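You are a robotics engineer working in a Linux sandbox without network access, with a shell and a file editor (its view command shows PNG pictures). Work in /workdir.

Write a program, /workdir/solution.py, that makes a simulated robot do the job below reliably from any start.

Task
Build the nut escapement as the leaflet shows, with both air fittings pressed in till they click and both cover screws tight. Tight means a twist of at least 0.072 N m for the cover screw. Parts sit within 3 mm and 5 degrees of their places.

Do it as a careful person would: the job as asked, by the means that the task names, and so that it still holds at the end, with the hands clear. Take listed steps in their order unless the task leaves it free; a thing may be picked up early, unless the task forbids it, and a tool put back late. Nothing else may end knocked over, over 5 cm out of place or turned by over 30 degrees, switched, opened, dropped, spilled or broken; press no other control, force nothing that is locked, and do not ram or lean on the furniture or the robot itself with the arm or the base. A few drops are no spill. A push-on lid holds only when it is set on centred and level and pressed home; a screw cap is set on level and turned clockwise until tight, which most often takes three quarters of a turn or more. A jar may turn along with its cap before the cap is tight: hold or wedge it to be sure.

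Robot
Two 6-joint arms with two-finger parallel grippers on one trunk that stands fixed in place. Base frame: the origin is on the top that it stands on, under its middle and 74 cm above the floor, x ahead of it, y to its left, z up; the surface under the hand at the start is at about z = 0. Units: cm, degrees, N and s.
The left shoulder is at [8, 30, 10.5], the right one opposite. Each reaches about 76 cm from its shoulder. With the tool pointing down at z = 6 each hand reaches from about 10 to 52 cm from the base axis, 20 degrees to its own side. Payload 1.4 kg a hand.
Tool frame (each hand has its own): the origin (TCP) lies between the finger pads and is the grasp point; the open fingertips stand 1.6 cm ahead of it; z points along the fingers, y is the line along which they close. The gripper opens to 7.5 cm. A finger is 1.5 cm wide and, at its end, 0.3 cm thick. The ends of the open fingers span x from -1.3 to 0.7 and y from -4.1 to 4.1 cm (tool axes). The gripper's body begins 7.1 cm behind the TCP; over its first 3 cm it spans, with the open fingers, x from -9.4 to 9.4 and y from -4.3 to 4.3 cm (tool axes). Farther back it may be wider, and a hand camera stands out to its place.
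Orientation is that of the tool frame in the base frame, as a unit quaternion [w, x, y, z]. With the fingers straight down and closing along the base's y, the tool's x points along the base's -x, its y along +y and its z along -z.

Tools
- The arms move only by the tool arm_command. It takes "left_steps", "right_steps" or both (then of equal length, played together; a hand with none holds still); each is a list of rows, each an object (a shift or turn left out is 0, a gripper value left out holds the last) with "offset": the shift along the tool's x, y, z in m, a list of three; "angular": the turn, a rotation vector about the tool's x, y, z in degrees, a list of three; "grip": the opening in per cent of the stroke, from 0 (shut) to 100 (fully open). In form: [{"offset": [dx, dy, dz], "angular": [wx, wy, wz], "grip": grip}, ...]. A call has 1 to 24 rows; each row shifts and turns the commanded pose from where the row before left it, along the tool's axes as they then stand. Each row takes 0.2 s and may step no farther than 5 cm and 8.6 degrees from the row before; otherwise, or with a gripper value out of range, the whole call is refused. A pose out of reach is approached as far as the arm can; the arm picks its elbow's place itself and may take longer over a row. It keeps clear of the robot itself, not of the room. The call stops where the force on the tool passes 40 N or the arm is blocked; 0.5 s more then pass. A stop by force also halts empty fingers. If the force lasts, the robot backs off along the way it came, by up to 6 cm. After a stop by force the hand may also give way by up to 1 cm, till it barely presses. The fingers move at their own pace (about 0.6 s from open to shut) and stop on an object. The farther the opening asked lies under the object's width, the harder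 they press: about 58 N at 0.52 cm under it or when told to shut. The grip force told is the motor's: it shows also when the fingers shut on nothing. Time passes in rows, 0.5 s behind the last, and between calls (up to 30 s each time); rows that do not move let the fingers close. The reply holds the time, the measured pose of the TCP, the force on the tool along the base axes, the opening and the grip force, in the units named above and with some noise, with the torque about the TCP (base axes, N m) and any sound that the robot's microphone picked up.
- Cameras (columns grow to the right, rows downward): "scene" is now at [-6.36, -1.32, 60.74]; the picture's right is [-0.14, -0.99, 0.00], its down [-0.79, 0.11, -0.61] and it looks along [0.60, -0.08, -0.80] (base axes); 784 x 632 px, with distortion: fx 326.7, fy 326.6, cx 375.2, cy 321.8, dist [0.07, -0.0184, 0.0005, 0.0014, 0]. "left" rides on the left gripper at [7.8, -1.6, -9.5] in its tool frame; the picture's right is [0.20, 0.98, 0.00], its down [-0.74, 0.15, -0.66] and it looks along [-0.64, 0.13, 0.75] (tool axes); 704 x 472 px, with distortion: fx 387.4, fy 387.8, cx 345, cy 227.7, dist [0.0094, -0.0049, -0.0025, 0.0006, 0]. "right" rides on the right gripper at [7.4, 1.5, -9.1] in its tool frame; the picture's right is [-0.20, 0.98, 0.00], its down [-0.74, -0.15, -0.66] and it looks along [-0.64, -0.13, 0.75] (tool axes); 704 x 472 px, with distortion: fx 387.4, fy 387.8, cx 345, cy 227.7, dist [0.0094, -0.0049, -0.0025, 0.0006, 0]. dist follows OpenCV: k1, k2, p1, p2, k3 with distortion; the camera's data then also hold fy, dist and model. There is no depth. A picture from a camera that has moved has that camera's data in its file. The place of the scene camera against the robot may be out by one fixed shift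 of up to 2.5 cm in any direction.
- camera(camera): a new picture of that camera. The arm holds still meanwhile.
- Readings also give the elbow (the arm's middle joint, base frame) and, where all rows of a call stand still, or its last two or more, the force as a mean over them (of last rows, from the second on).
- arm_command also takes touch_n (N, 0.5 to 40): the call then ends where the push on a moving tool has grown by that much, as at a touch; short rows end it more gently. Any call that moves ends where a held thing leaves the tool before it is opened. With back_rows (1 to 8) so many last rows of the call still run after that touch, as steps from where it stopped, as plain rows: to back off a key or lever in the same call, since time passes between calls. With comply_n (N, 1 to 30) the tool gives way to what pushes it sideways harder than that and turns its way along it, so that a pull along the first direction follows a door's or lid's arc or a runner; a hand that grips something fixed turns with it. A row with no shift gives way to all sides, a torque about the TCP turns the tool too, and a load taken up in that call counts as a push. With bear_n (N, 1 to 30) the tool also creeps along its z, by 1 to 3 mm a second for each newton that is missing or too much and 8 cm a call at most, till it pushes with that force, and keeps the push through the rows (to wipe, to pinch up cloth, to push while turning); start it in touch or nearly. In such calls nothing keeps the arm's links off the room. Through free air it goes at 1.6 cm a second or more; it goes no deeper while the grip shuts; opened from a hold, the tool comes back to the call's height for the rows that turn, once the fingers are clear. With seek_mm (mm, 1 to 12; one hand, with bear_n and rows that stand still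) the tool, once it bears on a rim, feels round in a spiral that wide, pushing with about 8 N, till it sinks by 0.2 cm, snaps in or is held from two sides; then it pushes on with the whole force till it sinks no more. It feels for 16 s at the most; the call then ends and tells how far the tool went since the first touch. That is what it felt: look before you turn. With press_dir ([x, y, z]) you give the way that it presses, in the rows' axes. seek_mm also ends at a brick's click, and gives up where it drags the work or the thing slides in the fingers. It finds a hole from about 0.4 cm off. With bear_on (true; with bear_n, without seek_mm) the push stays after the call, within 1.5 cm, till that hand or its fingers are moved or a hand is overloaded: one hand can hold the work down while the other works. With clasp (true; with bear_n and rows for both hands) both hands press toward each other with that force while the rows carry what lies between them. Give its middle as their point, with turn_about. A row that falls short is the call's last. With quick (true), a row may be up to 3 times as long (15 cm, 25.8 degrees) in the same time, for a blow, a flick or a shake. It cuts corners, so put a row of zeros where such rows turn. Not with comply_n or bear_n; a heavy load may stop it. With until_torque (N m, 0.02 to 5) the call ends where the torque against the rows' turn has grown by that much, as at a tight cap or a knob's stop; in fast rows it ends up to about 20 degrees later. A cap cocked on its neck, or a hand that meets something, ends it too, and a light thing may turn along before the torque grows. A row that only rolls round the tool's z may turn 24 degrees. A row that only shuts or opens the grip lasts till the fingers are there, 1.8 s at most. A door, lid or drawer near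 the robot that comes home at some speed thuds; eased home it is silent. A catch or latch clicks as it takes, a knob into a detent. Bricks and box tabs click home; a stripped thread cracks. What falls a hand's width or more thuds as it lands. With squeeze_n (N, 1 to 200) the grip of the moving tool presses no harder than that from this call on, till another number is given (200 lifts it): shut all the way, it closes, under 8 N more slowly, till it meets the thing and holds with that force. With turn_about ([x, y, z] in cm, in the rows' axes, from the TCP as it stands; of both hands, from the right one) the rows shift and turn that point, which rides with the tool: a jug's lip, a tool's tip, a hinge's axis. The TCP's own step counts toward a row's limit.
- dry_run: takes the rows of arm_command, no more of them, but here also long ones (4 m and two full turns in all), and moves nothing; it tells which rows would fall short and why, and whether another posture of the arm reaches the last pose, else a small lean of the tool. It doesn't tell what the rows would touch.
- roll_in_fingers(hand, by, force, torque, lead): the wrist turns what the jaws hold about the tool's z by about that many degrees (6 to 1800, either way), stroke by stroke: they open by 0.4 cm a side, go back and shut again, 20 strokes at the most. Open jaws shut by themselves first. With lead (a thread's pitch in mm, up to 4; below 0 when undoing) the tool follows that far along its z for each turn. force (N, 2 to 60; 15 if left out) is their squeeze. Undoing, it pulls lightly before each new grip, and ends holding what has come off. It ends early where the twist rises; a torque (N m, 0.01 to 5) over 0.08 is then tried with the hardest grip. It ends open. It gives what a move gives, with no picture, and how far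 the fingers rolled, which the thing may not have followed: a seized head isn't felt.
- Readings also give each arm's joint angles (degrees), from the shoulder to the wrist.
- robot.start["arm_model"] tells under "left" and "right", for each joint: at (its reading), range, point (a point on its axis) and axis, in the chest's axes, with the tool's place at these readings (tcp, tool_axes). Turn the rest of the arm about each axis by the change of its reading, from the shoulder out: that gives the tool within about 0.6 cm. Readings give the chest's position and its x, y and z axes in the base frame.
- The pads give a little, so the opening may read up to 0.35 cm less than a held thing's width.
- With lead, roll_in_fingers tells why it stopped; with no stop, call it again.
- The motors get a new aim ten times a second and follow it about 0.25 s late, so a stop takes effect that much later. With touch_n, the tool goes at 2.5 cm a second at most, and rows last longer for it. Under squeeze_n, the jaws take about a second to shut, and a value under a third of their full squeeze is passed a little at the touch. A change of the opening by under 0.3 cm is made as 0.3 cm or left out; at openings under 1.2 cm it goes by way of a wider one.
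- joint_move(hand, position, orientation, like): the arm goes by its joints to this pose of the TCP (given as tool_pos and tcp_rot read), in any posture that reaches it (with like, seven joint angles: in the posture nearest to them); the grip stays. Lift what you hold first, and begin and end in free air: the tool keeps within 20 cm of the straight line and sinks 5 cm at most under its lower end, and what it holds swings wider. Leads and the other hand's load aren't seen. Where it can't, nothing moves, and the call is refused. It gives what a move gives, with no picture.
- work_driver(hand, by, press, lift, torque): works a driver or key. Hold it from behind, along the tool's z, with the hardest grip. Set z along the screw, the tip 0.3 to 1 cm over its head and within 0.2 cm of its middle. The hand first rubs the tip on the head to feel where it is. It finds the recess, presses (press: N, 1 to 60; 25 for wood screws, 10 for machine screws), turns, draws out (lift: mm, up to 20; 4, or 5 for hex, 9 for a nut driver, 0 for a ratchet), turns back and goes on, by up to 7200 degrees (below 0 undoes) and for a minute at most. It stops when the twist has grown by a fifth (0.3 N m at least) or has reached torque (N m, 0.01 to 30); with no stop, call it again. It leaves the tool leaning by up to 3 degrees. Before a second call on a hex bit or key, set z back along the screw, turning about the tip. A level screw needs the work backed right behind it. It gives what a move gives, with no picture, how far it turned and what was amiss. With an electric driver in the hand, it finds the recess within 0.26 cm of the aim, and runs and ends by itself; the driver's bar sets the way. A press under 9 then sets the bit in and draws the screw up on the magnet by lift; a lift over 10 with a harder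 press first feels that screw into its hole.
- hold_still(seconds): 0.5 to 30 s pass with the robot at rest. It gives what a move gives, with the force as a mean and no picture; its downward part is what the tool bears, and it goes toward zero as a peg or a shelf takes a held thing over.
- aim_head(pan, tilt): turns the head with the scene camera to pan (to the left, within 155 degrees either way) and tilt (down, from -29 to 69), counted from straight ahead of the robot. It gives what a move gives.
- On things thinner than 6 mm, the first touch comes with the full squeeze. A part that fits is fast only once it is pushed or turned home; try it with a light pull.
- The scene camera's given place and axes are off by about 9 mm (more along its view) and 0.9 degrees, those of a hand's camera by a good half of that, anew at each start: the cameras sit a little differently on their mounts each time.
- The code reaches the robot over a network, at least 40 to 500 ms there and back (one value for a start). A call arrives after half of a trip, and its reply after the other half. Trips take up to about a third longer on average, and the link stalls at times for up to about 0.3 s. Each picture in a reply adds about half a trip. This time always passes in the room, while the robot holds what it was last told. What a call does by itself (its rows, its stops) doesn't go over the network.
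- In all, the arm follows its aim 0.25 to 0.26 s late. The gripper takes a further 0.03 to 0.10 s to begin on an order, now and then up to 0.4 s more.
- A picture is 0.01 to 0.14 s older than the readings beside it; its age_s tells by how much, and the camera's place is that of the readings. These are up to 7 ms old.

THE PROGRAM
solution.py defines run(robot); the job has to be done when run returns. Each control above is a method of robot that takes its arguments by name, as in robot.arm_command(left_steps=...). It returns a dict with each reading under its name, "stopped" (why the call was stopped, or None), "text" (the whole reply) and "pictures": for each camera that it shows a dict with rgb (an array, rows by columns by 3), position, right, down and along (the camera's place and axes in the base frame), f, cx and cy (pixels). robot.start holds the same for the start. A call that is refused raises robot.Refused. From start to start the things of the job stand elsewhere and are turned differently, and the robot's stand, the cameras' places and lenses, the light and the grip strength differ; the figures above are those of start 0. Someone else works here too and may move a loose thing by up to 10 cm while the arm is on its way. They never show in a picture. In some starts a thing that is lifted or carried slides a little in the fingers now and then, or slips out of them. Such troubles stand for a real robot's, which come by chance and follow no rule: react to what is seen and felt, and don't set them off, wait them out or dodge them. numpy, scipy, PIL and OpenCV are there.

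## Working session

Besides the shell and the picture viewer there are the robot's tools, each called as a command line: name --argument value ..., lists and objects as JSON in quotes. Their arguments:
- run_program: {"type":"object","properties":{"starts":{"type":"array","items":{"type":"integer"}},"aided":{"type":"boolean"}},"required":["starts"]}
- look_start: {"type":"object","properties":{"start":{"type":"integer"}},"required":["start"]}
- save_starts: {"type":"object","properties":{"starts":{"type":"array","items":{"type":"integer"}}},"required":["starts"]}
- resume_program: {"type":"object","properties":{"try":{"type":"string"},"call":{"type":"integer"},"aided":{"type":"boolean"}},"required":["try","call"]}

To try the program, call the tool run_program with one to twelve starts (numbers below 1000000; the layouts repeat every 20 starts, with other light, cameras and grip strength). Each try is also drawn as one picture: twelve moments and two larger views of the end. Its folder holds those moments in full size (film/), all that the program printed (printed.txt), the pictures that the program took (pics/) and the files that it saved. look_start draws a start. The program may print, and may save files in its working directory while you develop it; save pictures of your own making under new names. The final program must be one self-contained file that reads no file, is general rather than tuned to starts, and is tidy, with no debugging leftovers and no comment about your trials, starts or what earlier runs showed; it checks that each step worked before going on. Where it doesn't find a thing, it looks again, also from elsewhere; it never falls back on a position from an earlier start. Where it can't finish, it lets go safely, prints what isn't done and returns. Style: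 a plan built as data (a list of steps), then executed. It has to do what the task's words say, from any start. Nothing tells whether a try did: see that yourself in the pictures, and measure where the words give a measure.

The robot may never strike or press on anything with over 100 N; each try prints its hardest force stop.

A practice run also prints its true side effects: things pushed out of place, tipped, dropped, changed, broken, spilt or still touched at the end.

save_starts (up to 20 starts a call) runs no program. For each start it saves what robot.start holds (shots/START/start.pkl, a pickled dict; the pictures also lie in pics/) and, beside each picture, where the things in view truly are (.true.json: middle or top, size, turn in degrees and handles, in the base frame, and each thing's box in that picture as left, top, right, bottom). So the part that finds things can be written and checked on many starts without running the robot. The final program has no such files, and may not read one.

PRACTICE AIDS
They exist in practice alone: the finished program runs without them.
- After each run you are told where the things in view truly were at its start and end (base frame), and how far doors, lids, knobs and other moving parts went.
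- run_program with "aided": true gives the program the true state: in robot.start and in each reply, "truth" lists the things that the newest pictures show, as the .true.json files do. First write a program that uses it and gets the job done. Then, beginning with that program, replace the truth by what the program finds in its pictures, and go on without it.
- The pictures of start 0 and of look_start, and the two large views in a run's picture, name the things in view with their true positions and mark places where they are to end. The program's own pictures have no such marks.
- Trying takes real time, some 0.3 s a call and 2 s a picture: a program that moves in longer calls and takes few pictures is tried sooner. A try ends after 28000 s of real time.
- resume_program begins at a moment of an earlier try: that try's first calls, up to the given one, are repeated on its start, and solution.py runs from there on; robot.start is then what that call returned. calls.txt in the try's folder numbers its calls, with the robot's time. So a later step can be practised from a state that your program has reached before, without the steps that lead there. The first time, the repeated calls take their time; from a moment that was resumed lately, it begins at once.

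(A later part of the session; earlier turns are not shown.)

```bash
cd /workdir/dev; cat c_vision.py; cat x_debug.py
```

```text
from b_shape import *


# ---------------------------------------------------------------------------
# Pictures, and fitting a shape's edges to them
# ---------------------------------------------------------------------------

# Each colour's range of warmth, greenness and brightness, as logarithms counted from the mat's.
COLOURS = {"mat": ((-0.25, 0.2), (-0.15, 0.15), (-9, 9)),
           "grey": ((0.2, 0.9), (-0.13, 0.13), (-9, 9)),
           "chrome": ((0.15, 0.9), (-0.13, 0.13), (-9, 9)),
           "light": ((0.3, 0.95), (-0.13, 0.13), (-0.2, 9)),
           "dark": ((0.2, 0.85), (-0.13, 0.13), (-9, 0.3)),
           "brass": ((0.95, 9), (0.09, 9), (-9, 9)),
           "amber": ((0.75, 1.9), (0.02, 0.35), (-9, 0.4)),
           "brown": ((0.85, 1.8), (-0.2, 0.05), (-9, 9)),
           "red": ((0.8, 9), (-9, -0.25), (-9, 9)),
           "orange": ((1.3, 9), (-0.38, 0.2), (-0.3, 9)),
           "blue": ((-9, -0.2), (-0.25, 0.35), (-9, 9))}
COLOUR_INDEX = {name: index for index, name in enumerate(COLOURS)}
DIRECTIONS = 8


def tones(rgb):
    red, green, blue = np.log(cv2.GaussianBlur(rgb.astype(np.float32), (0, 0), 0.7) + 6).transpose(2, 0, 1)
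    return np.stack([red - blue, green - blue - 0.55 * (red - blue), (red + green + blue) / 3])


def mat_tone(rgb):
    """The tone of the blue mat, which fills much of the picture."""
    values = tones(rgb).reshape(3, -1)
    bluish = values[0] < np.percentile(values[0], 12) + 0.1
    return np.median(values[:, bluish], axis=1)


class Picture:
    def __init__(self, data, mat):
        self.rgb, self.mat = data["rgb"], mat
        self.focal = np.array([data["f"], data.get("fy", data["f"])])
        self.centre = np.array([data["cx"], data["cy"]])
        self.lens = np.array(data.get("dist", np.zeros(5)), float)
        self.size = np.array(self.rgb.shape[1::-1])
        self.image = cv2.GaussianBlur(self.rgb.astype(np.float32) / 255, (0, 0), 0.6)
        self.blind = np.zeros(self.rgb.shape[:2], np.uint8)

    def project(self, points):
        """Pixels of points in the camera's frame."""
        depth = np.maximum(points[..., 2], 0.5)
        x, y = np.clip(points[..., 0] / depth, -3, 3), np.clip(points[..., 1] / depth, -3, 3)
        k1, k2, p1, p2, k3 = self.lens
        r = np.minimum(x * x + y * y, 2.6)
        bulge = 1 + r * (k1 + r * (k2 + r * k3))
        return self.centre + self.focal * np.stack([x * bulge + 2 * p1 * x * y + p2 * (r + 2 * x * x),
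                                                    y * bulge + 2 * p2 * x * y + p1 * (r + 2 * y * y)], axis=-1)

    def rays(self, pixels):
        plane = ((np.array(pixels, float) - self.centre) / self.focal).reshape(-1, 1, 2)
        return np.c_[cv2.undistortPoints(plane, np.eye(3), self.lens).reshape(-1, 2), np.ones(len(plane))]

    def at(self, layer, pixels):
        columns, rows = np.clip(np.round(pixels), 0, self.size - 1).astype(int).T
        return layer[..., rows, columns]

    def shows(self, pixels):
        return ((pixels > 3) & (pixels < self.size - 4)).all(axis=-1) & (self.at(self.blind, pixels) == 0)

    def silhouette(self, shape, seen, margin=0):
        layer = np.zeros_like(self.blind)
        for block in shape.blocks:
            corners = apply(seen, block.corners)
            if corners[:, 2].min() > 0.5:
                cv2.fillConvexPoly(layer, cv2.convexHull(np.round(self.project(corners)).astype(np.int32)), 1)
        return cv2.dilate(layer, np.ones((2 * margin + 1,) * 2, np.uint8))

    def colours(self):
        """For each colour, how well each pixel has it."""
        values = tones(self.rgb) - self.mat[:, None, None].astype(np.float32)
        layers = {name: np.min([np.clip(0.5 + np.minimum(value - low, high - value) / soft, 0, 1)
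                                for value, (low, high), soft in zip(values, ranges, (0.16, 0.08, 0.4))], axis=0)
                  for name, ranges in COLOURS.items()}
        glare = np.clip((self.image[..., :2].min(axis=2) - 0.85) / 0.1, 0, 0.8)
        for name, alike in (("brass", glare), ("amber", glare), ("grey", glare), ("chrome", glare),
                            ("light", 0.7 * layers["grey"]), ("dark", 0.5 * layers["grey"])):
            layers[name] = np.maximum(layers[name], alike)
        return np.array(list(layers.values()))

    def slopes(self):
        """For each direction, how clearly each pixel lies on an edge with that normal."""
        across, down = (cv2.Sobel(self.image, -1, *order) / 8 for order in ((1, 0), (0, 1)))
        xx, yy, xy = (across ** 2).sum(axis=2), (down ** 2).sum(axis=2), (across * down).sum(axis=2)
        contrast = (xx + yy) / (self.image.mean(axis=2) + 0.15) ** 2
        angle = np.arctan2(2 * xy, xx - yy)
        return np.array([contrast / (contrast + 0.07 ** 2) * np.maximum(np.cos(angle - 2 * np.pi * k / DIRECTIONS), 0) ** 2
                         for k in range(DIRECTIONS)], np.float32)

    def crossings(self, pixels, normals, reach):
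        """Offsets and strengths of the strongest edges across each normal."""
        steps = np.arange(-reach - 1.5, reach + 1.6, 0.5)
        profile = sum(cv2.remap(self.image, ((pixels + aside * normals[:, ::-1] * (-1, 1))[:, None]
                                             + steps[:, None] * normals[:, None]).astype(np.float32),
                                None, cv2.INTER_CUBIC, borderMode=cv2.BORDER_REPLICATE) for aside in (-1, 0, 1)) / 3
        slope = np.linalg.norm(profile[:, 2:] - profile[:, :-2], axis=2)
        before, here, after = slope[:, :-2], slope[:, 1:-1], slope[:, 2:]
        peak = (here > before) & (here >= after)
        strength = peak * here / (profile[:, 2:-2].mean(axis=2) + 0.15)
        offset = steps[2:-2] + peak * 0.25 * (before - after) / np.minimum(before - 2 * here + after, -1e-9)
        best = np.argsort(-strength, axis=1)[:, :5]
        return np.take_along_axis(offset, best, 1), np.take_along_axis(strength, best, 1)


class View:
    """A shape to be found in a picture, and the screens (shape and pose in the camera's frame) that may hide it."""

    def __init__(self, picture, shape, screens=()):
        self.picture, self.shape, self.screens = picture, shape, screens

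    def scale(self, seen):
        """Pixels to the centimetre."""
        return self.picture.focal[0] / norm(apply(seen, self.shape.middle))

    def open_to_sight(self, points):
        clear = self.picture.shows(self.picture.project(points)) & (points[:, 2] > 2)
        for shape, seen in self.screens:
            back = inverse(seen)
            clear[clear] = ~shape.hides(back[:3, 3], apply(back, points[clear]), 0.06)
        return clear

    def edges(self, seen):
        """Points, weights, pixels and normals of the edges in sight, and their share of all that face the camera."""
        rows = self.shape.edges(inverse(seen)[:3, 3])
        points = apply(seen, rows[:, :3])
        pixels = self.picture.project(points)
        run = self.picture.project(points + 0.01 * rows[:, 3:6] @ seen[:3, :3].T) - pixels
        keep = self.open_to_sight(points) & (np.linalg.norm(run, axis=1) * points[:, 2] > 0.002 * self.picture.focal[0])
        return rows[keep, :3], rows[keep, 6], pixels[keep], unit(run[keep])[:, ::-1] * (-1, 1), keep.sum() / max(len(keep), 1)

    def shifts(self, seen, points, normals):
        """How each edge point moves along its normal, in pixels, as the pose changes."""
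        local = apply(seen, points)
        scaled = normals * self.picture.focal / local[:, 2:]
        along = np.c_[scaled, -(scaled * local[:, :2]).sum(axis=1) / local[:, 2]] @ seen[:3, :3]
        return np.c_[along, np.radians(np.cross(points, along))]

    def colouring(self, seen):
        """How well the silhouette has the shape's colours, and how well its surroundings lack them."""
        _, inner, inner_colours, outer, outer_colours = self.shape.outline(inverse(seen)[:3, 3])
        means = []
        for points, colours, mirroring in ((inner, inner_colours, 0.5), (outer, outer_colours, 0.0)):
            points = apply(seen, points)
            clear = self.open_to_sight(points)
            layers = self.picture.at(self.picture.colours, self.picture.project(points[clear]))
            values = layers[[COLOUR_INDEX[colour] for colour in colours[clear]], np.arange(clear.sum())]
            values = np.maximum(values, mirroring * (colours[clear] == "chrome"))
            means.append((values.sum() + 0.5) / (len(values) + 1))
        return float(means[0]), float(1 - means[1])


class Match:
    """A pose in the camera's frame, its spread, and the share of the edges that the picture bears out."""

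    def __init__(self, seen, spread, support=0.0, in_sight=0.0, count=0):
        self.seen, self.spread, self.support, self.in_sight, self.count = seen, spread, support, in_sight, count


def nearest_edges(offsets, strengths, expected, blur):
    """The likely offset of each edge point and the trust in it."""
    odds = strengths ** 2 / (strengths ** 2 + 0.06 ** 2) * np.sqrt(np.minimum(strengths, 0.6))
    odds = odds * np.exp(-0.5 * ((offsets - expected[:, None]) / blur) ** 2)
    total = odds.sum(axis=1)
    return (odds * offsets).sum(axis=1) / np.maximum(total, 1e-12), total / (total + 0.03)


def fit(views, start, expected, spread, blur):
    """Moves a pose till the edges lie on the pictures' edges, starting from 'blur' pixels off."""
    seen, stiffness = start, np.linalg.inv(spread)
    for blur in np.geomspace(max(blur, 1.0), 0.7, 3 + int(2.2 * math.log(max(blur, 1.0)))):
        found = []
        for view in views:
            points, weights, pixels, normals, in_sight = view.edges(seen)
            if len(points) < 8:
                return Match(expected, spread)
            found.append((view, points, weights, pixels, normals,
                          view.picture.crossings(pixels, normals, max(3, round(2.5 * blur)))))
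        for _ in range(3):
            total, pull = stiffness.copy(), -stiffness @ twist_of(inverse(expected) @ seen)
            borne, weight = 0.0, 0.0
            for view, points, weights, pixels, normals, crossings in found:
                moved = ((view.picture.project(apply(seen, points)) - pixels) * normals).sum(axis=1)
                offset, trust = nearest_edges(*crossings, moved, blur)
                shifts = view.shifts(seen, points, normals)
                weighted = shifts.T * trust * weights / (2 * blur) ** 2
                total, pull = total + weighted @ shifts, pull + weighted @ (offset - moved)
                borne, weight = borne + trust @ weights, weight + weights.sum()
            seen = seen @ from_twist(np.linalg.solve(total, pull))
    return Match(seen, np.linalg.inv(total), borne / weight, in_sight, len(points))


def best_fit(views, expected, spread, tries=1):
    """The best of several fits that start scattered as widely as the pose is uncertain."""
    points, _, _, normals, _ = views[0].edges(expected)
    if len(points) < 8:
        return Match(expected, spread)
    shifts = views[0].shifts(expected, points, normals)
    blur = math.sqrt(((shifts @ spread) * shifts).sum(axis=1).mean())
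    scatter = np.random.default_rng(0).multivariate_normal(np.zeros(6), spread, tries)
    matches = [fit(views, expected, expected, spread, min(blur, 14.0))]
    for index, twist in enumerate(scatter[1:]):
        matches.append(fit(views, expected @ from_twist(twist * (index > 0)), expected, spread, min(blur / 2, 3 + index % 3 * 3)))
    return max(matches, key=lambda match: match.support * match.count ** 0.25
               * (1 - 0.002 * surprise(twist_of(inverse(expected) @ match.seen), spread)))


def surprise(change, spread):
    return float(change @ np.linalg.solve(spread, change))


def spread_of(*deviations):
    return np.diag(np.square(np.array(deviations, float)))


def carrier(relative):
    """What a small change of one frame does to another, which has the pose 'relative' in the first."""
    axes, origin = relative[:3, :3], relative[:3, 3]
    return np.block([[axes.T, axes.T @ np.radians(np.cross(np.eye(3), origin)).T], [np.zeros((3, 3)), axes.T]])


def carried(spread, relative):
    return carrier(relative) @ spread @ carrier(relative).T


# ---------------------------------------------------------------------------
# Searching a picture for a shape that lies in a known way, anywhere and turned anyhow
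# ---------------------------------------------------------------------------

TILE = 48


class Search:
    def __init__(self, picture, camera, taken, blind):
        """'camera' is the camera's pose; 'taken' marks the pixels of other things and 'blind' those of the robot."""
        self.picture, self.camera, self.blind = picture, camera, blind
        self.taken = np.maximum(taken, blind).astype(np.float32)
        self.stacks = {}

    def stack(self, step):
        """Edge layers, then colour layers, then layers for the lack of each colour, one cell to 'step' pixels."""
        if step not in self.stacks:
            free, seeing = 1 - self.taken, 1 - self.blind
            slopes = np.array([cv2.dilate(layer, np.ones((step | 1,) * 2, np.uint8)) for layer in self.picture.slopes])
            layers = np.vstack([(1.4 * slopes - 0.8 * slopes.mean(axis=0)) * seeing + 0.2 * (1 - seeing),
                                self.picture.colours * free + 0.4 * self.taken,
                                (1 - self.picture.colours) * free + 0.7 * self.taken]).astype(np.float32)
            cells = np.array([cv2.GaussianBlur(cv2.blur(layer, (step | 1,) * 2)[::step, ::step], (0, 0), 0.6) for layer in layers])
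            width = TILE // step
            padded = np.pad(cells, ((0, 0), (width, width), (width, width)), constant_values=0.25)
            self.stacks[step] = np.lib.stride_tricks.sliding_window_view(padded, (width, width), axis=(1, 2))
        return self.stacks[step]

    def on_plane(self, pixels, height):
        rays = self.picture.rays(pixels) @ self.camera[:3, :3].T
        return self.camera[:3, 3] + rays * (height - self.camera[2, 3]) / np.minimum(rays[:, 2:], -0.05)

    def scores(self, shape, placed, step):
        """How well the shape matches at each shift within a tile."""
        seen = inverse(self.camera) @ placed
        edges, inner, inner_colours, outer, outer_colours = shape.outline(inverse(seen)[:3, 3])
        pixels = self.picture.project(apply(seen, np.vstack([edges[:, :3], inner, outer, edges[:, :3] + 0.05 * edges[:, 3:6]])))
        run = pixels[-len(edges):] - pixels[:len(edges)]
        layers = np.r_[np.round(np.arctan2(run[:, 0], -run[:, 1]) / np.pi * DIRECTIONS).astype(int) % DIRECTIONS,
                       [DIRECTIONS + COLOUR_INDEX[colour] for colour in inner_colours],
                       [DIRECTIONS + len(COLOURS) + COLOUR_INDEX[colour] for colour in outer_colours]].astype(int)
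        weights = np.r_[0.5 * edges[:, 6] / edges[:, 6].sum(), np.full(len(inner), 0.33 / len(inner)),
                        np.full(len(outer), 0.17 / max(len(outer), 1))].astype(np.float32)
        stack = self.stack(step)
        cells = np.round(pixels[:-len(edges)] / step).astype(int) + TILE // step - TILE // step // 2
        columns, rows = np.clip(cells, 0, np.array(stack.shape[2:0:-1]) - 1).T
        return np.tensordot(weights, stack[layers, rows, columns], 1)

    def candidates(self, shape, lying, period, allowed, count):
        """The best poses, each 'lying' moved and turned in the plane; the looks repeat every 'period' degrees."""
        middle = apply(lying, shape.middle)
        lying = shift(-middle[0], -middle[1]) @ lying
        own = self.picture.colours[[COLOUR_INDEX[colour] for colour in set(shape.skin[2])]].max(axis=0) * (1 - self.taken)
        own, found = cv2.blur(own, (3, 3)), []
        for u, v in itertools.product(*(range(TILE // 2, size + TILE // 2, TILE) for size in self.picture.size)):
            spot = self.on_plane([(u, v)], middle[2])[0]
            distance = norm(spot - self.camera[:3, 3])
            scale = self.picture.focal[0] / apply(inverse(self.camera), spot)[2]
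            half = TILE // 2 + int(0.3 * shape.radius * scale)
            coloured = own[max(v - half, 0):v + half, max(u - half, 0):u + half]
            if not allowed(spot, 0.13 * distance) or (coloured > 0.5).sum() < min(0.25 * (shape.radius * scale) ** 2, 250):
                continue
            step = max(size for size in (1, 2, 3, 4, 6, 8) if size <= max(1, (0.12 + 0.04 * shape.radius) * scale))
            turns = np.arange(0, period, period / math.ceil(period / min(20, 3.2 * math.degrees(step / scale / shape.radius))))
            scores = np.array([self.scores(shape, flat(*spot[:2], yaw=yaw) @ lying, step) for yaw in turns])
            peaks = (scores == maximum_filter(scores, (3, 7, 7), mode=("wrap", "nearest", "nearest"))) & (scores > 0.8 * scores.max())
            for index, row, column in np.argwhere(peaks):
                pixel = np.array([u, v]) + (np.array([column, row]) - TILE // step // 2) * step
                found.append((scores[index, row, column], self.on_plane([pixel], middle[2])[0], turns[index]))
        chosen = []
        for _, spot, yaw in sorted(found, key=lambda item: -item[0]):
            if len(chosen) < count and allowed(spot, 0.0) and all(
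                    norm(spot - other) > 0.3 + 0.15 * shape.radius or abs(wrap((yaw - turned) * 360 / period)) * period / 360 > 25
                    for other, turned in chosen):
                chosen.append((spot, yaw))
        return [flat(*spot[:2], yaw=yaw) @ lying for spot, yaw in chosen]
import pickle,time,traceback,warnings
np.set_printoptions(suppress=True,linewidth=220,precision=2)
LOG=open('log.txt','w');DBG={'n':0,'items':[],'shot':None,'w':None}
def log(*a):
    w=DBG['w'];t=max(x.reply['time'] for x in w.arms) if w else 0
    print('%6.1f #%d'%(t,DBG['n']),*a,file=LOG,flush=True)
def _flush():
    sh=DBG['shot']
    if sh is None: return
    im=cv2.resize(sh.picture.rgb[:,:,::-1],None,fx=2,fy=2,interpolation=cv2.INTER_CUBIC)
    for k,(view,T) in enumerate(DBG['items']):
        for u in view.edges(T)[2]:
            c=(u+.5)*2-.5;cv2.circle(im,(int(c[0]*16),int(c[1]*16)),12,[(0,255,0),(255,0,255),(0,255,255),(255,255,0)][k%4],-1,cv2.LINE_AA,4)
    if sh.arm: im=cv2.rotate(im,cv2.ROTATE_180)
    cv2.putText(im,str(DBG['n']),(5,28),0,1,(0,255,255),2);cv2.imwrite('o%03d.jpg'%DBG['n'],im,[1,88]);DBG['items']=[];DBG['shot']=None
def wrapm(cls,name,before=None,after=None):
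    f=getattr(cls,name)
    def g(self,*a,**k):
        if before: before(self,*a,**k)
        r=f(self,*a,**k)
        if after: after(r,self,*a,**k)
        return r
    setattr(cls,name,g)
def _state(w):
    return dict(values=w.errors.values.copy(),spread=w.errors.spread.copy(),anchor=w.base_anchor,mats=w.mats,bare=w.bare.copy(),
        things={n:(t.pose,t.stance,t.on_base,t.confirmed,t.last_spot) for n,t in w.things.items()},
        arms=[(a.joints.copy(),a.play,a.opening,a.camera,a.held and (a.held.thing.name,a.held.pose,a.held.settled,a.held.grip.__dict__),a.shoulder) for a in w.arms])
def _look(r,self,arm=None):
    _flush();DBG['n']+=1;DBG['shot']=r;p=r.picture
    d=dict(rgb=cv2.imencode('.png',p.rgb)[1],f=p.focal[0],fy=p.focal[1],cx=p.centre[0],cy=p.centre[1],dist=p.lens,position=r.stated[:3,3],right=r.stated[:3,0],down=r.stated[:3,1],along=r.stated[:3,2])
    pickle.dump(dict(pic=d,cam=arm.side if arm else 'scene',state=_state(self.world)),open('s%03d.pkl'%DBG['n'],'wb'))
wrapm(Worker,'look',after=_look)
def fs(s): return 'sup %.2f in %.2f out %.2f vis %.2f'%(s.match.support,s.inner,s.outer,s.match.in_sight)
def _acc(r,self,th,s):
    if s.shot is DBG['shot']: DBG['items'].append((s.view,s.match.seen))
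    log('  seen',th.name,th.middle,'yaw %.0f tilt %.0f'%(yaw_of(th.pose),tilt_of(th.pose)),fs(s),'loose'*(s.stance is None))
wrapm(World,'accept',after=_acc)
def _base(r,self,s):
    DBG['items'].append((s.view,s.match.seen));log('  base',s.change,fs(s),'n',s.match.count,'sd',np.sqrt(np.diag(s.match.spread))[:3].round(3).tolist())
wrapm(World,'take_base',after=_base)
wrapm(Thing,'forget',before=lambda self:traceback.extract_stack()[-3].name in('sits','close_on') or log('  forget',self.name))
def _screw(arm,thing):
    c=thing.middle;t=sorted([t for t in arm.reply.get('truth') or () if t['name']=='cover screw'],key=lambda t:norm(c-t['centre']))[:1]
    return [(t['centre'][2],t['yaw']) for t in t]
DBG['screw']=_screw
wrapm(World,'shows',after=lambda r,self,shot,th,seat:th in self.screws and log('  shows',r[0],r[1] is not None and twist_of(inverse(seat)@r[1])))
def tru(th,P,w):
    key=th.name.split()[-1];T=[t for t in DBG.get('truth') or () if t['name'].split()[-1]==key]
    if not T: return ''
    c=apply(P,th.shape.middle);t=min(T,key=lambda t:norm(c-t['centre']));b=w.base.pose
    k=[t for t in DBG['truth0'] if t['name']=='escapement base'];bt=flat(*(k[0]['centre'][:2] if k else b[:2,3]),yaw=k[0]['yaw'] if k else -90)
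    return 'true err %s tilt %.1f/%d'%((apply(inverse(b),c)-apply(inverse(bt),t['centre'])).round(2),tilt_of(P),t['tilt'])
def _meas(r,self,shot):
    DBG['items'].append((r[0],r[1].seen));o=self.__dict__.setdefault('_first',self.settled);c=shift(*-PAD)
    log('  held',self.thing.name,twist_of(c@self.pose@inverse(c@o)),'sup %.2f n %d'%(r[1].support,r[1].count),'open',shot.arm.opening,tru(self.thing,shot.arm.true_pose()@self.pose,DBG['w']))
wrapm(Held,'measure',after=_meas)
def _sits(r,self,shot,th,seats):
    if th.pose is None: return log('SITS',th.name,r)
    T=inverse(shot.camera())@th.pose;v=self.view(shot,th,th.pose);DBG['items'].append((v,T));seat=max(seats,key=lambda e:np.trace(e[:3,:3].T@th.pose[:3,:3]))
    log('SITS',th.name,r,twist_of(inverse(seat)@th.pose),'sup %.2f'%fit([v],T,T,FIXED*.01,1).support)
wrapm(World,'sits',after=_sits)
def _fitted(r,self,shot,th):
    DBG['items'].append((self.view(shot,th,th.pose),inverse(shot.camera())@th.pose));log('  host',th.name,twist_of(th.on_base))
wrapm(World,'locate_fitted',after=_fitted)
def _call(r,self,control,**k):
    DBG['calls']=DBG.get('calls',0)+1
    DBG.setdefault('moves',[]).append((self.side,r['time'],self.aim.copy(),self.joints.copy(),self.held and self.held.thing.name,len(k.get(self.side+'_steps',())),self.force,self.opening))
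    extra=[l for l in r['text'].split('\n') if l and not l.startswith(('left','right','chest','head pan','time','stopped','stops so'))]
    if r['stopped'] or control not in('arm_command','joint_move') or extra: log('  CALL',control,r['stopped'],'|',extra)
wrapm(Arm,'call',after=_call)
wrapm(Arm,'trim',before=lambda self,*a:DBG.update(c0=DBG.get('calls',0)),after=lambda r,self,g,p,t,n=5:log('  trim',bool(r),DBG['calls']-DBG['c0'],self.miss(g,p),*(('bias',self.lag[:,0],'fr',self.lag[:,1]) if not r else ())))
wrapm(Worker,'height_over',after=lambda r,self,arm,seat:DBG.get('hc')!=DBG['calls'] and not DBG.update(hc=DBG['calls']) and log('  height %.2f'%r,'off',twist_of(inverse(seat)@arm.true_pose()@arm.held.pose),'lag',arm.aim-arm.joints,'F',arm.force))
def _nm(r,self,th,*a): log('  plan',th.name,r[0] and (r[0].arm.side,r[0].grip.point,'tilt %.0f'%tilt_of(th.pose@r[0].tool@turn(X,180)),r[0].arm.links_for(th.pose@r[0].tool).round()),r[2],None if r[2] else r[1][:3,3])
wrapm(Planner,'next_move',after=_nm)
for _n in('put_on','slide_in','close_on','set_down','enter','let_go','recover','sweep','press_in','screw_in'):
    if hasattr(Worker,_n): wrapm(Worker,_n,before=lambda self,*a,_n=_n,**k:log(_n.upper()))
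wrapm(Worker,'close_on',after=lambda r,self,th,g:log('  closed',g.arm.opening,g.grip.width))
wrapm(Worker,'__init__',after=lambda r,self,robot:DBG.update(w=self.world))
wrapm(Setback,'__init__',before=lambda self,m:log('SETBACK',m))
_run=run
def run(robot):
    t0=time.process_time();cam=robot.camera;DBG['truth0']=list(robot.start.get('truth') or ())
    def camera(**k):
        r=cam(**k);DBG['truth']=r.get('truth');DBG['truth0']+=[t for t in r.get('truth') or () if t['name']=='escapement base'];return r
    robot.camera=camera
    try: _run(robot)
    except Exception: log(traceback.format_exc());print(traceback.format_exc()[-600:])
    pickle.dump(DBG.get('moves'),open('moves.pkl','wb'));_flush();w=DBG['w'];print('fitted',sum(t.fitted for t in w.things.values()),'pics',DBG['n'],'cpu %.0f'%(time.process_time()-t0))
```

```bash
cd /workdir/dev; cat b_shape.py; cat t17.py t38.py st.py ed.py lg.sh mo.py truth.py
```

```text
from a_geom import *


# ---------------------------------------------------------------------------
# Shapes: the edges that a camera sees, and convex blocks that hide and collide
# ---------------------------------------------------------------------------

class Block:
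    def __init__(self, corners, colour):
        self.corners, self.colour = np.array(corners, float), colour
        self.hull = ConvexHull(self.corners)
        self.planes = np.unique(self.hull.equations.round(5), axis=0)

    def skin(self, spacing):
        """Evenly scattered points of the surface and their normals."""
        a, b, c = self.corners[self.hull.simplices].transpose(1, 0, 2)
        area = np.cumsum(np.linalg.norm(np.cross(b - a, c - a), axis=1) / 2)
        index = np.arange(max(6, int(area[-1] / spacing ** 2))) + 0.5
        face = np.searchsorted(area, index / len(index) * area[-1])
        root, share = np.sqrt(index * 0.7548777 % 1)[:, None], (index * 0.5698403 % 1)[:, None]
        return a[face] + root * (b[face] - a[face] + share * (c[face] - b[face])), self.hull.equations[face, :3]


def ring(centre, radius, axis=Z, count=16):
    """Points of a circle and its tangents there."""
    angles = np.arange(count)[:, None] * 2 * np.pi / count
    u, v = swing(Z, axis)[:, :2].T
    return centre + radius * (np.cos(angles) * u + np.sin(angles) * v), np.cos(angles) * v - np.sin(angles) * u


class Shape:
    def __init__(self, spacing=0.25):
        self.spacing = spacing
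        self.marks = np.zeros((0, 7))
        self.rods, self.blocks, self.outlines = [], [], {}

    def mark(self, points, tangents, weight):
        if weight:
            rows = np.c_[points, np.broadcast_to(tangents, points.shape), np.full(len(points), weight)]
            self.marks = np.vstack([self.marks, rows])
        return self

    def line(self, a, b, weight=1.0):
        a, b = np.array(a, float), np.array(b, float)
        count = max(2, round(norm(b - a) / self.spacing))
        return self.mark(a + (b - a) * (np.arange(count)[:, None] + 0.5) / count, unit(b - a), weight)

    def loop(self, corners, weight=1.0):
        for a, b in zip(corners, corners[1:] + corners[:1]):
            self.line(a, b, weight)
        return self

    def circle(self, centre, radius, axis=Z, weight=1.0):
        return self.mark(*ring(np.array(centre, float), radius, axis), weight)

    def block(self, corners, colour):
        self.blocks.append(Block(corners, colour))
        return self

    def prism(self, outline, low, high, colour, weight=1.0, foot=0.5):
        top, bottom = ([(x, y, z) for x, y in outline] for z in (high, low))
        for a, b in zip(top, bottom):
            self.line(a, b, 0.7 * weight)
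        return self.loop(top, weight).loop(bottom, foot * weight).block(top + bottom, colour)

    def box(self, xs, ys, zs, colour, **weights):
        return self.prism([(xs[0], ys[0]), (xs[1], ys[0]), (xs[1], ys[1]), (xs[0], ys[1])], *zs, colour, **weights)

    def hexagon(self, radius, low, high, colour):
        return self.prism(ring(np.zeros(3), radius, count=6)[0][:, :2], low, high, colour, weight=0.7, foot=1.0)

    def rod(self, a, b, radius, colour, ends=(1.0, 1.0)):
        a, b = np.array(a, float), np.array(b, float)
        self.rods.append((a, b, radius, max(2, round(norm(b - a) / min(self.spacing, radius)))))
        self.circle(a, radius, unit(b - a), ends[0]).circle(b, radius, unit(b - a), ends[1])
        return self.block(np.vstack([ring(end, radius, unit(b - a), 10)[0] for end in (a, b)]), colour)

    def holes(self, spots, radius, heights):
        for (x, y), z in itertools.product(spots, heights):
            self.circle((x, y, z), radius)
        return self

    def add(self, other, placed, weight=1.0):
        marks = other.marks
        self.marks = np.vstack([self.marks, np.c_[apply(placed, marks[:, :3]), marks[:, 3:6] @ placed[:3, :3].T,
                                                  marks[:, 6] * weight]])
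        self.rods += [(apply(placed, a), apply(placed, b), radius, count) for a, b, radius, count in other.rods]
        self.blocks += [Block(apply(placed, block.corners), block.colour) for block in other.blocks]
        return self

    def corners(self):
        return np.vstack([block.corners for block in self.blocks])

    def middle(self):
        return (self.corners.min(axis=0) + self.corners.max(axis=0)) / 2

    def radius(self):
        return float(np.linalg.norm(self.corners - self.middle, axis=1).max())

    def skin(self):
        """Points of the surface, their normals and their colours."""
        spacing = math.sqrt(sum(block.hull.area for block in self.blocks) / 300)
        skins = [block.skin(spacing) for block in self.blocks]
        colours = [[block.colour] * len(points) for block, (points, _) in zip(self.blocks, skins)]
        return np.vstack([s[0] for s in skins]), np.vstack([s[1] for s in skins]), np.concatenate(colours)

    def edges(self, eye):
        """Rows of point, tangent and weight for the edges that show from there."""
        rows = [self.marks]
        for a, b, radius, count in self.rods:
            axis = unit(b - a)
            toward = eye - a - axis * ((eye - a) @ axis)
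            near = radius / max(norm(toward), 1.01 * radius)
            along = a + (b - a) * (np.arange(count)[:, None] + 0.5) / count
            for side in (1, -1):
                offset = near * unit(toward) + side * math.sqrt(1 - near ** 2) * np.cross(axis, unit(toward))
                rows.append(np.c_[along + radius * offset, np.tile(axis, (count, 1)), np.ones(count)])
        rows = np.vstack(rows)
        return rows[~self.hides(eye, rows[:, :3])]

    def hides(self, eye, points, grow=-0.015):
        """Which of the points lie behind the shape."""
        hidden = np.zeros(len(points), bool)
        for block in self.blocks:
            start = block.planes[:, :3] @ eye + block.planes[:, 3] - grow
            end = points @ block.planes[:, :3].T + block.planes[:, 3] - grow
            crossing = start / np.where(start == end, 1e-9, start - end)
            enters = np.where((start > 0) & (end < start), crossing, 0.0).max(axis=1, initial=0.0)
            leaves = np.where((start <= 0) & (end > start), crossing, 1.0).min(axis=1, initial=1.0)
            hidden |= (enters < leaves) & ~((start > 0) & (end > 0)).any(axis=1)
        return hidden

    def gap(self, points):
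        """About how far each point is from the shape; below zero inside it."""
        return np.min([(points @ block.planes[:, :3].T + block.planes[:, 3]).max(axis=-1)
                       for block in self.blocks], axis=0)

    def outline(self, eye):
        """Edges, coloured points inside the silhouette and points just outside it, from about that direction."""
        key = tuple(np.round(unit(eye - self.middle) * 7).astype(int))
        if key not in self.outlines:
            eye = self.middle + unit(key) * (25.0 + 2 * self.radius)
            points, normals, colours = self.skin
            front = ~self.hides(eye, points)
            margin = 0.25 + 0.03 * self.radius
            shell = points + 2 * margin * normals
            beside = ~self.hides(eye, eye + 3 * (shell - eye), margin)
            edges = self.edges(eye)
            self.outlines[key] = (edges[::1 + len(edges) // 160], points[front], colours[front],
                                  shell[beside], colours[beside])
        return self.outlines[key]


def span(half):
    return -half, half


def strip_shape(width, height, rows, colour):
    """The plate, a rail or the cover: pin holes at the ends and screw holes in the middle."""
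    shape = Shape(0.3).box(span(5.99), span(width / 2 - 0.007), (0, height), colour)
    shape.holes(itertools.product(span(4.5), rows), 0.35, (0, height))
    return shape.holes(itertools.product([0], rows), 0.29, (0, height))


def cover_shape():
    shape = strip_shape(4.8, 0.77, span(1.65), "amber")
    return shape.rod((2.6, 0, 0.77), (2.6, 0, 1.75), 0.94, "dark").circle((2.6, 0, 1.75), 0.64)


def guide_shape():
    return Shape(0.2).box(span(0.993), span(2.99), (0, 1.78), "red").holes([(0, -2), (0, 2)], 0.35, (0, 1.78))


def shuttle_shape():
    shape, side, high, floor, tail = Shape(0.2), 1.195, 2.78, 0.76, 0.95
    for xs, ys, top in ((span(side), (-3.3, -2.2), high), (span(side), (-0.39, 1.1), high), ((0.7, side), (-3.3, 1.1), high),
                        (span(side), (-3.3, 1.1), floor), (span(side), span(3.3), floor), (span(side), (1.0, 3.3), tail)):
        shape.box(xs, ys, (0, top), "light", weight=0)
    rim = [(-side, -3.3, 0), (side, -3.3, 0), (side, 1.1, tail), (-side, 1.1, tail),
           (-side, -0.39, floor), (0.7, -0.39, floor), (0.7, -2.2, floor), (-side, -2.2, floor)]
    for x, y, z in rim:
        shape.line((x, y, z), (x, y, high), 0.7)
    shape.loop([(x, y, high) for x, y, _ in rim]).loop(rim[4:], 0.5)
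    shape.loop([(-side, 1.1, tail), (side, 1.1, tail), (side, 3.3, tail), (-side, 3.3, tail)])
    shape.loop([(-side, -3.3, 0), (side, -3.3, 0), (side, 3.3, 0), (-side, 3.3, 0)], 0.7)
    for x in span(side):
        shape.line((x, 3.3, 0), (x, 3.3, tail))
    return shape.holes([(0, 2.3)], 0.38, (0, tail))


def cylinder_shape():
    shape = Shape(0.2).box(span(1.49), span(2.195), (0, 2.78), "grey").holes([(0, -1.3), (0, 1.3)], 0.35, (0, 2.78))
    shape.rod((0, -2.2, 1.62), (0, -3.85, 1.62), 0.4, "grey", ends=(0.5, 0))
    shape.rod((0, -4.43, 0.3), (0, -4.43, 1.1), 0.28, "grey", ends=(0, 0))
    return shape.box(span(0.59), (-5.02, -3.85), (1.1, 2.2), "dark", foot=1.0)


def fitting_shape():
    shape = Shape(0.15).rod((0, 0, 0.04), (0, 0, 0.77), 0.29, "chrome", ends=(1, 0)).hexagon(0.63, 0.77, 2.28, "chrome")
    return shape.rod((0, 0, 2.28), (0, 0, 2.68), 0.632, "blue").circle((0, 0, 2.68), 0.303)


def sensor_shape():
    shape = Shape(0.2).rod((0, 0, 0.1), (0, 0, 3.27), 0.6, "chrome", ends=(1, 0)).hexagon(0.925, 1.69, 2.07, "chrome")
    return shape.rod((0, 0, 3.27), (0, 0, 5.03), 0.68, "orange")


def screw_shape():
    return Shape(0.15).rod((0, 0, 0.05), (0, 0, 3.5), 0.245, "chrome", ends=(0.7, 0)).rod((0, 0, 3.5), (0, 0, 3.8), 0.44, "chrome")


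def base_shape():
    shape = Shape(0.45).box(span(9.73), span(7.745), (0, 1.8), "dark", foot=0.2)
    shape.spacing = 0.2
    shape.box((3.53, 5.47), (-6.29, -5.33), (1.8, 2.58), "grey", foot=0.3)
    pins = [(x, y, 4.18) for x in (-7.25, 1.75) for y in (-4.9, -1.6)]
    for x, y, top in pins + [(6.8, -4.45, 3.05), (6.8, -0.45, 3.05), (4.5, 3.45, 2.87), (4.5, 6.05, 2.87)]:
        shape.rod((x, y, 1.8), (x, y, top), 0.29, "grey", ends=(0.3, 1))
    return shape.holes([(-2.75, -4.9), (-2.75, -1.6)], 0.3, [1.8])


def rest_shape(length):
    shape = Shape(0.4).box(span(3.4), span(length / 2), (0, 0.4), "brown", weight=0.7)
    for xs in ((-3.5, -2.7), (2.7, 3.5)):
        shape.box(xs, span(length / 2), (0.4, 1.2), "brown", foot=0.3)
    return shape


def stand_shape():
    shape = Shape(0.3).box(span(7.0), span(1.99), (0, 2.38), "grey", foot=0.3)
    return shape.holes([(-5, 0), (0, 0)], 0.35, [2.38]).holes([(5, 0)], 0.65, [2.38])


def holder_shape():
    return Shape(0.3).box(span(4.5), span(1.99), (0, 2.58), "grey", foot=0.3)


def driver_shape():
    shape = Shape(0.4).rod((-10.1, 0, 1.55), (-8.9, 0, 1.55), 1.4, "brass", ends=(0.5, 0.5))
    shape.rod((-8.9, 0, 1.55), (-3.3, 0, 1.55), 1.55, "dark", ends=(0, 0))
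    shape.rod((-3.3, 0, 1.55), (-0.2, 0, 1.55), 1.3, "brass", ends=(0.5, 0.3))
    return shape.rod((-0.2, 0, 1.55), (10.0, 0, 1.55), 0.33, "grey", ends=(0, 0))


def leaflet_shape():
    face = [(-21.0, -9.1, 0.1), (21.0, -9.1, 0.1), (21.0, 5.5, 26.4), (-21.0, 5.5, 26.4)]
    return Shape(1.0).loop(face).block(face + [(x, 9.6, 0.1) for x in span(21.0)], "light")


@functools.lru_cache(maxsize=None)
def fingers_shape(opening):
    """Both fingers in the tool frame."""
    shape = Shape(0.25)
    for side in (1, -1):
        def at(x, y, z):
            return np.array([x, side * (opening / 2 + y), z])
        tip, far_tip, outer_tip = at(0.71, -0.03, 1.27), at(-0.45, -0.03, 1.29), at(0.71, 0.24, 1.27)
        root, kink, knee = at(1.05, 0.22, -5.58), at(0.81, 0.66, -1.5), at(0.87, 2.08, -5.08)
        flank, shoulder = at(-2.28, 0.01, -0.78), at(-4.78, 0.19, -3.58)
        shape.line(tip, root, 0.4).line(tip, far_tip, 1.5).line(tip, outer_tip, 2.0).line(far_tip, flank)
        shape.line(flank, shoulder).line(outer_tip, kink).line(kink, knee)
        waist = tip + 0.4 * (root - tip)
        shape.block([tip, far_tip, outer_tip, flank, kink, waist], "dark")
        shape.block([flank, kink, waist, knee, root, shoulder], "dark")
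    return shape


@functools.lru_cache(maxsize=None)
def jaws_shape(opening):
    """The fingers up to the gripper's body, a little on the large side."""
    shape = Shape()
    for side in (1, -1):
        tip = [(0.72, -0.03, 1.45), (-0.46, -0.03, 1.45), (0.72, 0.28, 1.45), (-0.46, 0.28, 1.45)]
        waist = [(0.88, 0.0, -1.5), (0.85, 0.7, -1.5), (-2.95, 0.0, -1.5), (-2.95, 0.7, -1.5)]
        root = [(1.1, 0.1, -6.6), (1.0, 2.15, -5.0), (1.0, 2.15, -6.6), (-6.2, 0.1, -4.9), (-6.0, 1.9, -5.0),
                (-9.4, 0.1, -6.4), (-9.4, 1.5, -6.6)]
        for corners in (tip + waist, waist + root):
            shape.block([(x, side * (opening / 2 + y), z) for x, y, z in corners], "dark")
    return shape


@functools.lru_cache(maxsize=None)
def hand_shape(opening):
    """The whole gripper with its camera."""
    shape = Shape().add(jaws_shape(opening), np.eye(4))
    shape.box((-9.4, 1.0), span(4.6), (-10.0, -6.6), "dark", weight=0)
    shape.box((-8.0, -0.8), span(3.6), (-19.0, -10.0), "dark", weight=0)
    camera = [(9.7, -8.1), (11.3, -9.9), (8.0, -13.5), (5.9, -11.0), (0.0, -14.0), (0.0, -16.0)]
    for corners in (camera[:4], camera[2:]):
        shape.block([(x, y, z) for x, z in corners for y in span(4.0)], "dark")
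    return shape
from mock import *
from f_plan import *
from truth import things
import sys
SEAT={'plate':((-2.75,-3.25,1.8),3.3),'first rail':((-2.75,-4.9,2.6),2.5),'second rail':((-2.75,-1.6,2.6),2.5),'guide':((6.8,-2.45,1.8),2.2),'shuttle':((4.5,-2,1.8),2.6),'cylinder':((4.5,4.75,1.8),2),
'first fitting':((4.5,3.45,3.8),1.6),'second fitting':((4.5,6.05,3.8),1.6),'cover':((-2.75,-3.25,3.6),1.8),'first screw':((-2.75,-4.9,1.8),3.2),'second screw':((-2.75,-1.6,1.8),3.2),'sensor':((-.15,-3.25,3.7),2.4)}
YB={}
def build(s):
    st=pickle.load(open(f'/workdir/shots/{s}/start.pkl','rb'));w=World(Rob(st));T=things(s);used=set()
    for th in w.things.values():
        for i,t in enumerate(T):
            if t['name']==tname(th.name) and i not in used:
                used.add(i)
                if 'fitting' in th.name:
                    th.stance=th.stances[0];P=turn(Z,t['yaw']+90)@th.stance;th.pose=shift(*(np.array(t['centre'])-apply(P,th.shape.middle))*[1,1,0])@P
                else:
                    th.pose=truth_pose(t,th)
                    if t['tilt']>3: th.pose[2,3]=1.2
                    th.stance=shift(z=th.pose[2,3])
                break
    if w.base.pose is None:
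        y=w.things['stand'].pose[1,3]+23.7 if w.things['stand'].pose is not None else 2.2
        w.base.pose=flat(w.things['stand'].pose[0,3]-5.2,y,yaw=-90)
    if w.things['leaflet'].pose is None: w.things['leaflet'].pose=flat(63.5,w.base.pose[1,3],yaw=-90)
    return w
def bare(w):
    P=TABLE.reshape(-1,3)+[0,0,.3];b=(abs(P[:,1]-w.base.pose[1,3])<60)&(P[:,0]>10)
    for t in w.known():
        c=apply(t.pose,t.shape.corners)[:,:2];h=ConvexHull(c).equations;b&=(P[:,:2]@h[:,:2].T+h[:,2]).max(1)>.5
    w.bare=b.reshape(w.bare.shape)
if __name__=='__main__':
  for s in range(int(sys.argv[1]),int(sys.argv[2])):
    w=build(s);pl=Planner(w);out=[];t0=time.time()
    for n,(p,rise) in SEAT.items():
        th=w.things[n];seats=np.array([w.base.pose@shift(*p)@turn(Z,a) for a in np.arange(0,360,th.period if th.period>60 else 15)])
        txt=n.split()[-1][:3]+':'
        if th.pose is None: th.pose=seats[0];continue
        for k in range(3):
            bare(w);g,dest,final=pl.next_move(th,seats,rise)
            if g is None: txt+='FAIL%s'%th.middle.round();break
            txt+=g.arm.side[0].upper()+'%.0f'%tilt_of(th.pose@g.tool@turn(X,180))
            th.pose=dest
            if final: break
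            th.stance=th.stance if 'fit' in n else UPRIGHT;txt+='>'
        th.pose=seats[0];out.append(txt)
    print(s,'%.0f'%w.base.pose[1,3],' '.join(out),'%.0fs'%(time.time()-t0),flush=True)
from st import *
import collections,re
np.set_printoptions(precision=2,suppress=True)
out,bj=pickle.load(open(glob.glob('/workdir/runs/*/dry.pkl')[0],'rb'))
print(collections.Counter(re.sub(r'[\d.]+','#',t)[:170] for c,q,t in out).most_common(8))
sh=np.array([6,30,10.5]);P,N=hand_points(2.5)
PL=Shape().box((1.5,10.5),(-11,11),(-1,0.5),'dark')
rows=[]
for c,q,t in out:
    T=tool_pose(sh,q);p=apply(T,P)
    if p[:,2].min()<0: continue
    def euc(p,lo,hi): return np.linalg.norm(np.maximum(np.maximum(np.array(lo)-p,p-np.array(hi)),0),axis=1).min()
    g=min(euc(p,(1.5,y-11,-1),(10.5,y+11,.5)) for y in(30,-30))
    s=min(SHOULDER.gap(p-(6,y,0)).min() for y in (30,-30));m=MAST.gap(p).min()
    rows.append((c[1],g,s,m,'every row' in t,'row 2' in t or 'rows' in t))
R=np.array(rows,float)
for name,col,other in(('plate',1,(2,3)),('shoulder',2,(1,3)),('mast',3,(1,2))):
    sel=(R[:,other[0]]>3.5)&(R[:,other[1]]>3.5)
    print(name,[(b,int((m:=sel&(R[:,col]>=b)&(R[:,col]<b+.5)).sum()),round(R[m,4].mean(),2) if m.any() else None) for b in np.arange(0,6,.5).tolist()])
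from dbg import *
from h_run import *
class Rob:
    def __init__(s,start): s.start=start
_start=pickle.load(open('/workdir/shots/0/start.pkl','rb'))
def state(run,n):
    """worker, shot as they were just after look n"""
    d=pickle.load(open(glob.glob(f'/workdir/runs/{run}*')[0]+f'/s{n:03d}.pkl','rb'));s=d['state']
    k=Worker(Rob(_start));w=k.world
    w.errors.values,w.errors.spread,w.base_anchor,w.mats,w.bare=s['values'],s['spread'],s['anchor'],s['mats'],s['bare']
    for n_,(p,st,ob,c,ls) in s['things'].items():
        t=w.things[n_];t.pose,t.stance,t.on_base,t.confirmed,t.last_spot=p,st,ob,c,ls
    for a,(q,pl,op,cam,h,sh) in zip(w.arms,s['arms']):
        a.joints,a.play,a.opening,a.camera,a.shoulder=q,pl,op,cam,sh;a.aim=q.copy();a.reading=tool_pose(sh,q)
        if h:
            g=Grip((0,0,0),X,1);g.__dict__.update(h[3]);a.held=Held(w.things[h[0]],g,h[1]);a.held.settled=h[2]
    pic=dict(d['pic']);pic['rgb']=cv2.imdecode(pic['rgb'],1)
    arm={'left':w.arms[0],'right':w.arms[1]}.get(d['cam'])
    return k,Shot(pic,w.mats[d['cam']],w.errors,w.arms,arm)
def sub(f,a,b,n=1):
    f='/workdir/dev/'+f
    t=open(f).read();assert t.count(a)>=1,(f,a);assert n==0 or t.count(a)==1,('many',f,a);open(f,'w').write(t.replace(a,b))
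def cut(f,a,b,new):
    """replace from a up to (not incl.) b"""
    f='/workdir/dev/'+f
    t=open(f).read();assert t.count(a)==1,(t.count(a),a);i=t.index(a);j=t.index(b,i+1) if b else len(t);open(f,'w').write(t[:i]+new+t[j:])
#!/bin/sh
# lg.sh run from to
grep -v "${4:-  seen}\|SWEEP\|LET_GO\|CLOSE_ON" /workdir/runs/$1*/log.txt | awk -v a=$2 -v b=$3 '$1>=a && $1<=b' | sed 's/ out [0-9.]*//; s/  */ /g; s/array//g; s/\[ /[/g; s/ \]/]/g' | cut -c1-${5:-170}
import sys,glob,cv2
from mont import mont
run=glob.glob(f'/workdir/runs/{sys.argv[1]}*')[0];ims=[]
for n in sys.argv[2].split(','):
    im=cv2.imread(f'{run}/o{int(n):03d}.jpg')
    if len(sys.argv)>5:
        x0,y0,x1,y1=map(int,sys.argv[5].split(','));im=im[y0:y1,x0:x1].copy();cv2.putText(im,n,(5,28),0,1,(0,255,255),2)
    ims.append(im)
mont(ims,int(sys.argv[3]),'/workdir/tmp/a.png',float(sys.argv[4]))
import json,glob,pickle,numpy as np
def things(s):
    out={}
    for cam in('scene','left','right'):
        for t in json.load(open(f'/workdir/shots/{s}/pics/000_{cam}.true.json'))['things']: out[t['name'],tuple(t['centre'])]=t
    return list(out.values())
```

```bash
cd /workdir/runs; ls | tr '\n' ' '; echo; grep -H "SETBACK\|leaves\|left the\|thud" */log.txt | grep -v "^00[0-9]" | cut -c1-210 | head -70
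```

```text
002_start1 003_start0 004_start0 005_start15 005_start17 005_start3 006_start20 006_start33 007_start21 007_start22 007_start24 007_start26 007_start27 007_start28 007_start31 007_start32 007_start34 007_start35 007_start38 008_start23 008_start25 009_start21 010_start21 011_start21 012_start21 013_start21 014_start20 014_start22 014_start24 015_start24 016_start20 016_start24 017_start20 017_start24 018_start20 018_start23 018_start24 018_start28 019_start20 019_start23 019_start25 019_start27 019_start28 020_start25 020_start27 020_start28 021_start26 021_start29 021_start30 021_start41 022_start26 022_start29 022_start30 023_start26 023_start27 023_start29 023_start30 024_start26 024_start29 024_start30 
012_start21/log.txt: 122.4 #14   CALL arm_command stopped in row 7 (right hand): the held thing left the tool; the commanded pose is now the measured one | ["right joints allow a turn about the tool's z of: [17
012_start21/log.txt: 122.4 #14 SETBACK the plate slipped out of the fingers
012_start21/log.txt: 226.9 #31 SETBACK the plate is nowhere to be seen
014_start20/log.txt:  94.6 #13 SETBACK no grasp fits the plate where it lies
014_start20/log.txt: 101.5 #13 SETBACK no grasp fits the plate where it lies
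014_start22/log.txt: 255.9 #30 SETBACK the left arm was stopped
014_start22/log.txt: 278.4 #32 SETBACK the fingers missed the guide
018_start20/log.txt: 217.3 #26 SETBACK the first fitting doesn't stand in its hole
018_start23/log.txt: 292.6 #35 SETBACK the first fitting doesn't stand in its hole
018_start24/log.txt: 419.1 #38 SETBACK no upright grasp fits the second fitting
018_start28/log.txt: 481.6 #34 SETBACK the first fitting doesn't go in
019_start20/log.txt: 271.7 #28 SETBACK the first fitting doesn't click
019_start20/log.txt: 399.0 #41 SETBACK the second fitting doesn't click
019_start23/log.txt: 262.2 #31 SETBACK the first fitting doesn't click
019_start23/log.txt: 361.8 #41 SETBACK the second fitting doesn't click
019_start25/log.txt: 201.7 #27 SETBACK no grasp fits the second rail where it lies
019_start27/log.txt: 400.0 #46 SETBACK the cover is nowhere to be seen
019_start28/log.txt: 282.2 #27 SETBACK the first fitting doesn't click
019_start28/log.txt: 387.1 #37 SETBACK the second fitting doesn't sit in its place
020_start25/log.txt: 217.8 #25 SETBACK no grasp fits the second rail where it lies
020_start25/log.txt: 221.8 #25 SETBACK no grasp fits the second rail where it lies
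020_start27/log.txt: 361.8 #38 SETBACK no grasp fits the cover where it lies
020_start27/log.txt: 371.7 #38 SETBACK no grasp fits the cover where it lies
020_start28/log.txt: 326.9 #29   CALL arm_command None | ['heard: thud']
021_start26/log.txt: 382.0 #46 SETBACK no grasp fits the first screw where it lies
021_start26/log.txt: 386.5 #46 SETBACK no grasp fits the first screw where it lies
021_start29/log.txt: 294.7 #35 SETBACK no grasp fits the first screw where it lies
021_start29/log.txt: 298.6 #35 SETBACK no grasp fits the first screw where it lies
021_start30/log.txt: 357.5 #37 SETBACK no grasp fits the first screw where it lies
021_start30/log.txt: 361.7 #37 SETBACK no grasp fits the first screw where it lies
021_start41/log.txt: 150.4 #17   CALL arm_command stopped in row 8 (right hand): the held thing left the tool; the commanded pose is now the measured one | []
021_start41/log.txt: 150.4 #17 SETBACK the plate slipped out of the fingers
021_start41/log.txt: 191.4 #21 SETBACK no grasp fits the plate where it lies
022_start26/log.txt: 247.6 #28   CALL arm_command stopped in row 4 (left hand): the held thing left the tool; the commanded pose is now the measured one | []
022_start26/log.txt: 247.6 #28 SETBACK the second rail slipped out of the fingers
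022_start26/log.txt: 268.7 #30 SETBACK no grasp fits the second rail where it lies
022_start29/log.txt: 311.2 #36 SETBACK the first screw doesn't sit in its place
022_start29/log.txt: 377.3 #42 SETBACK the first screw doesn't sit in its place
022_start30/log.txt: 474.7 #44 SETBACK the right arm was stopped
022_start30/log.txt: 499.2 #46 SETBACK no grasp fits the first screw where it lies
023_start27/log.txt: 561.1 #55 SETBACK the second screw has moved
023_start27/log.txt: 566.2 #55 SETBACK no grasp fits the second screw where it lies
024_start29/log.txt:1019.6 #50   CALL arm_command stopped in row 3 (left hand): the held thing left the tool; the commanded pose is now the measured one | []
```

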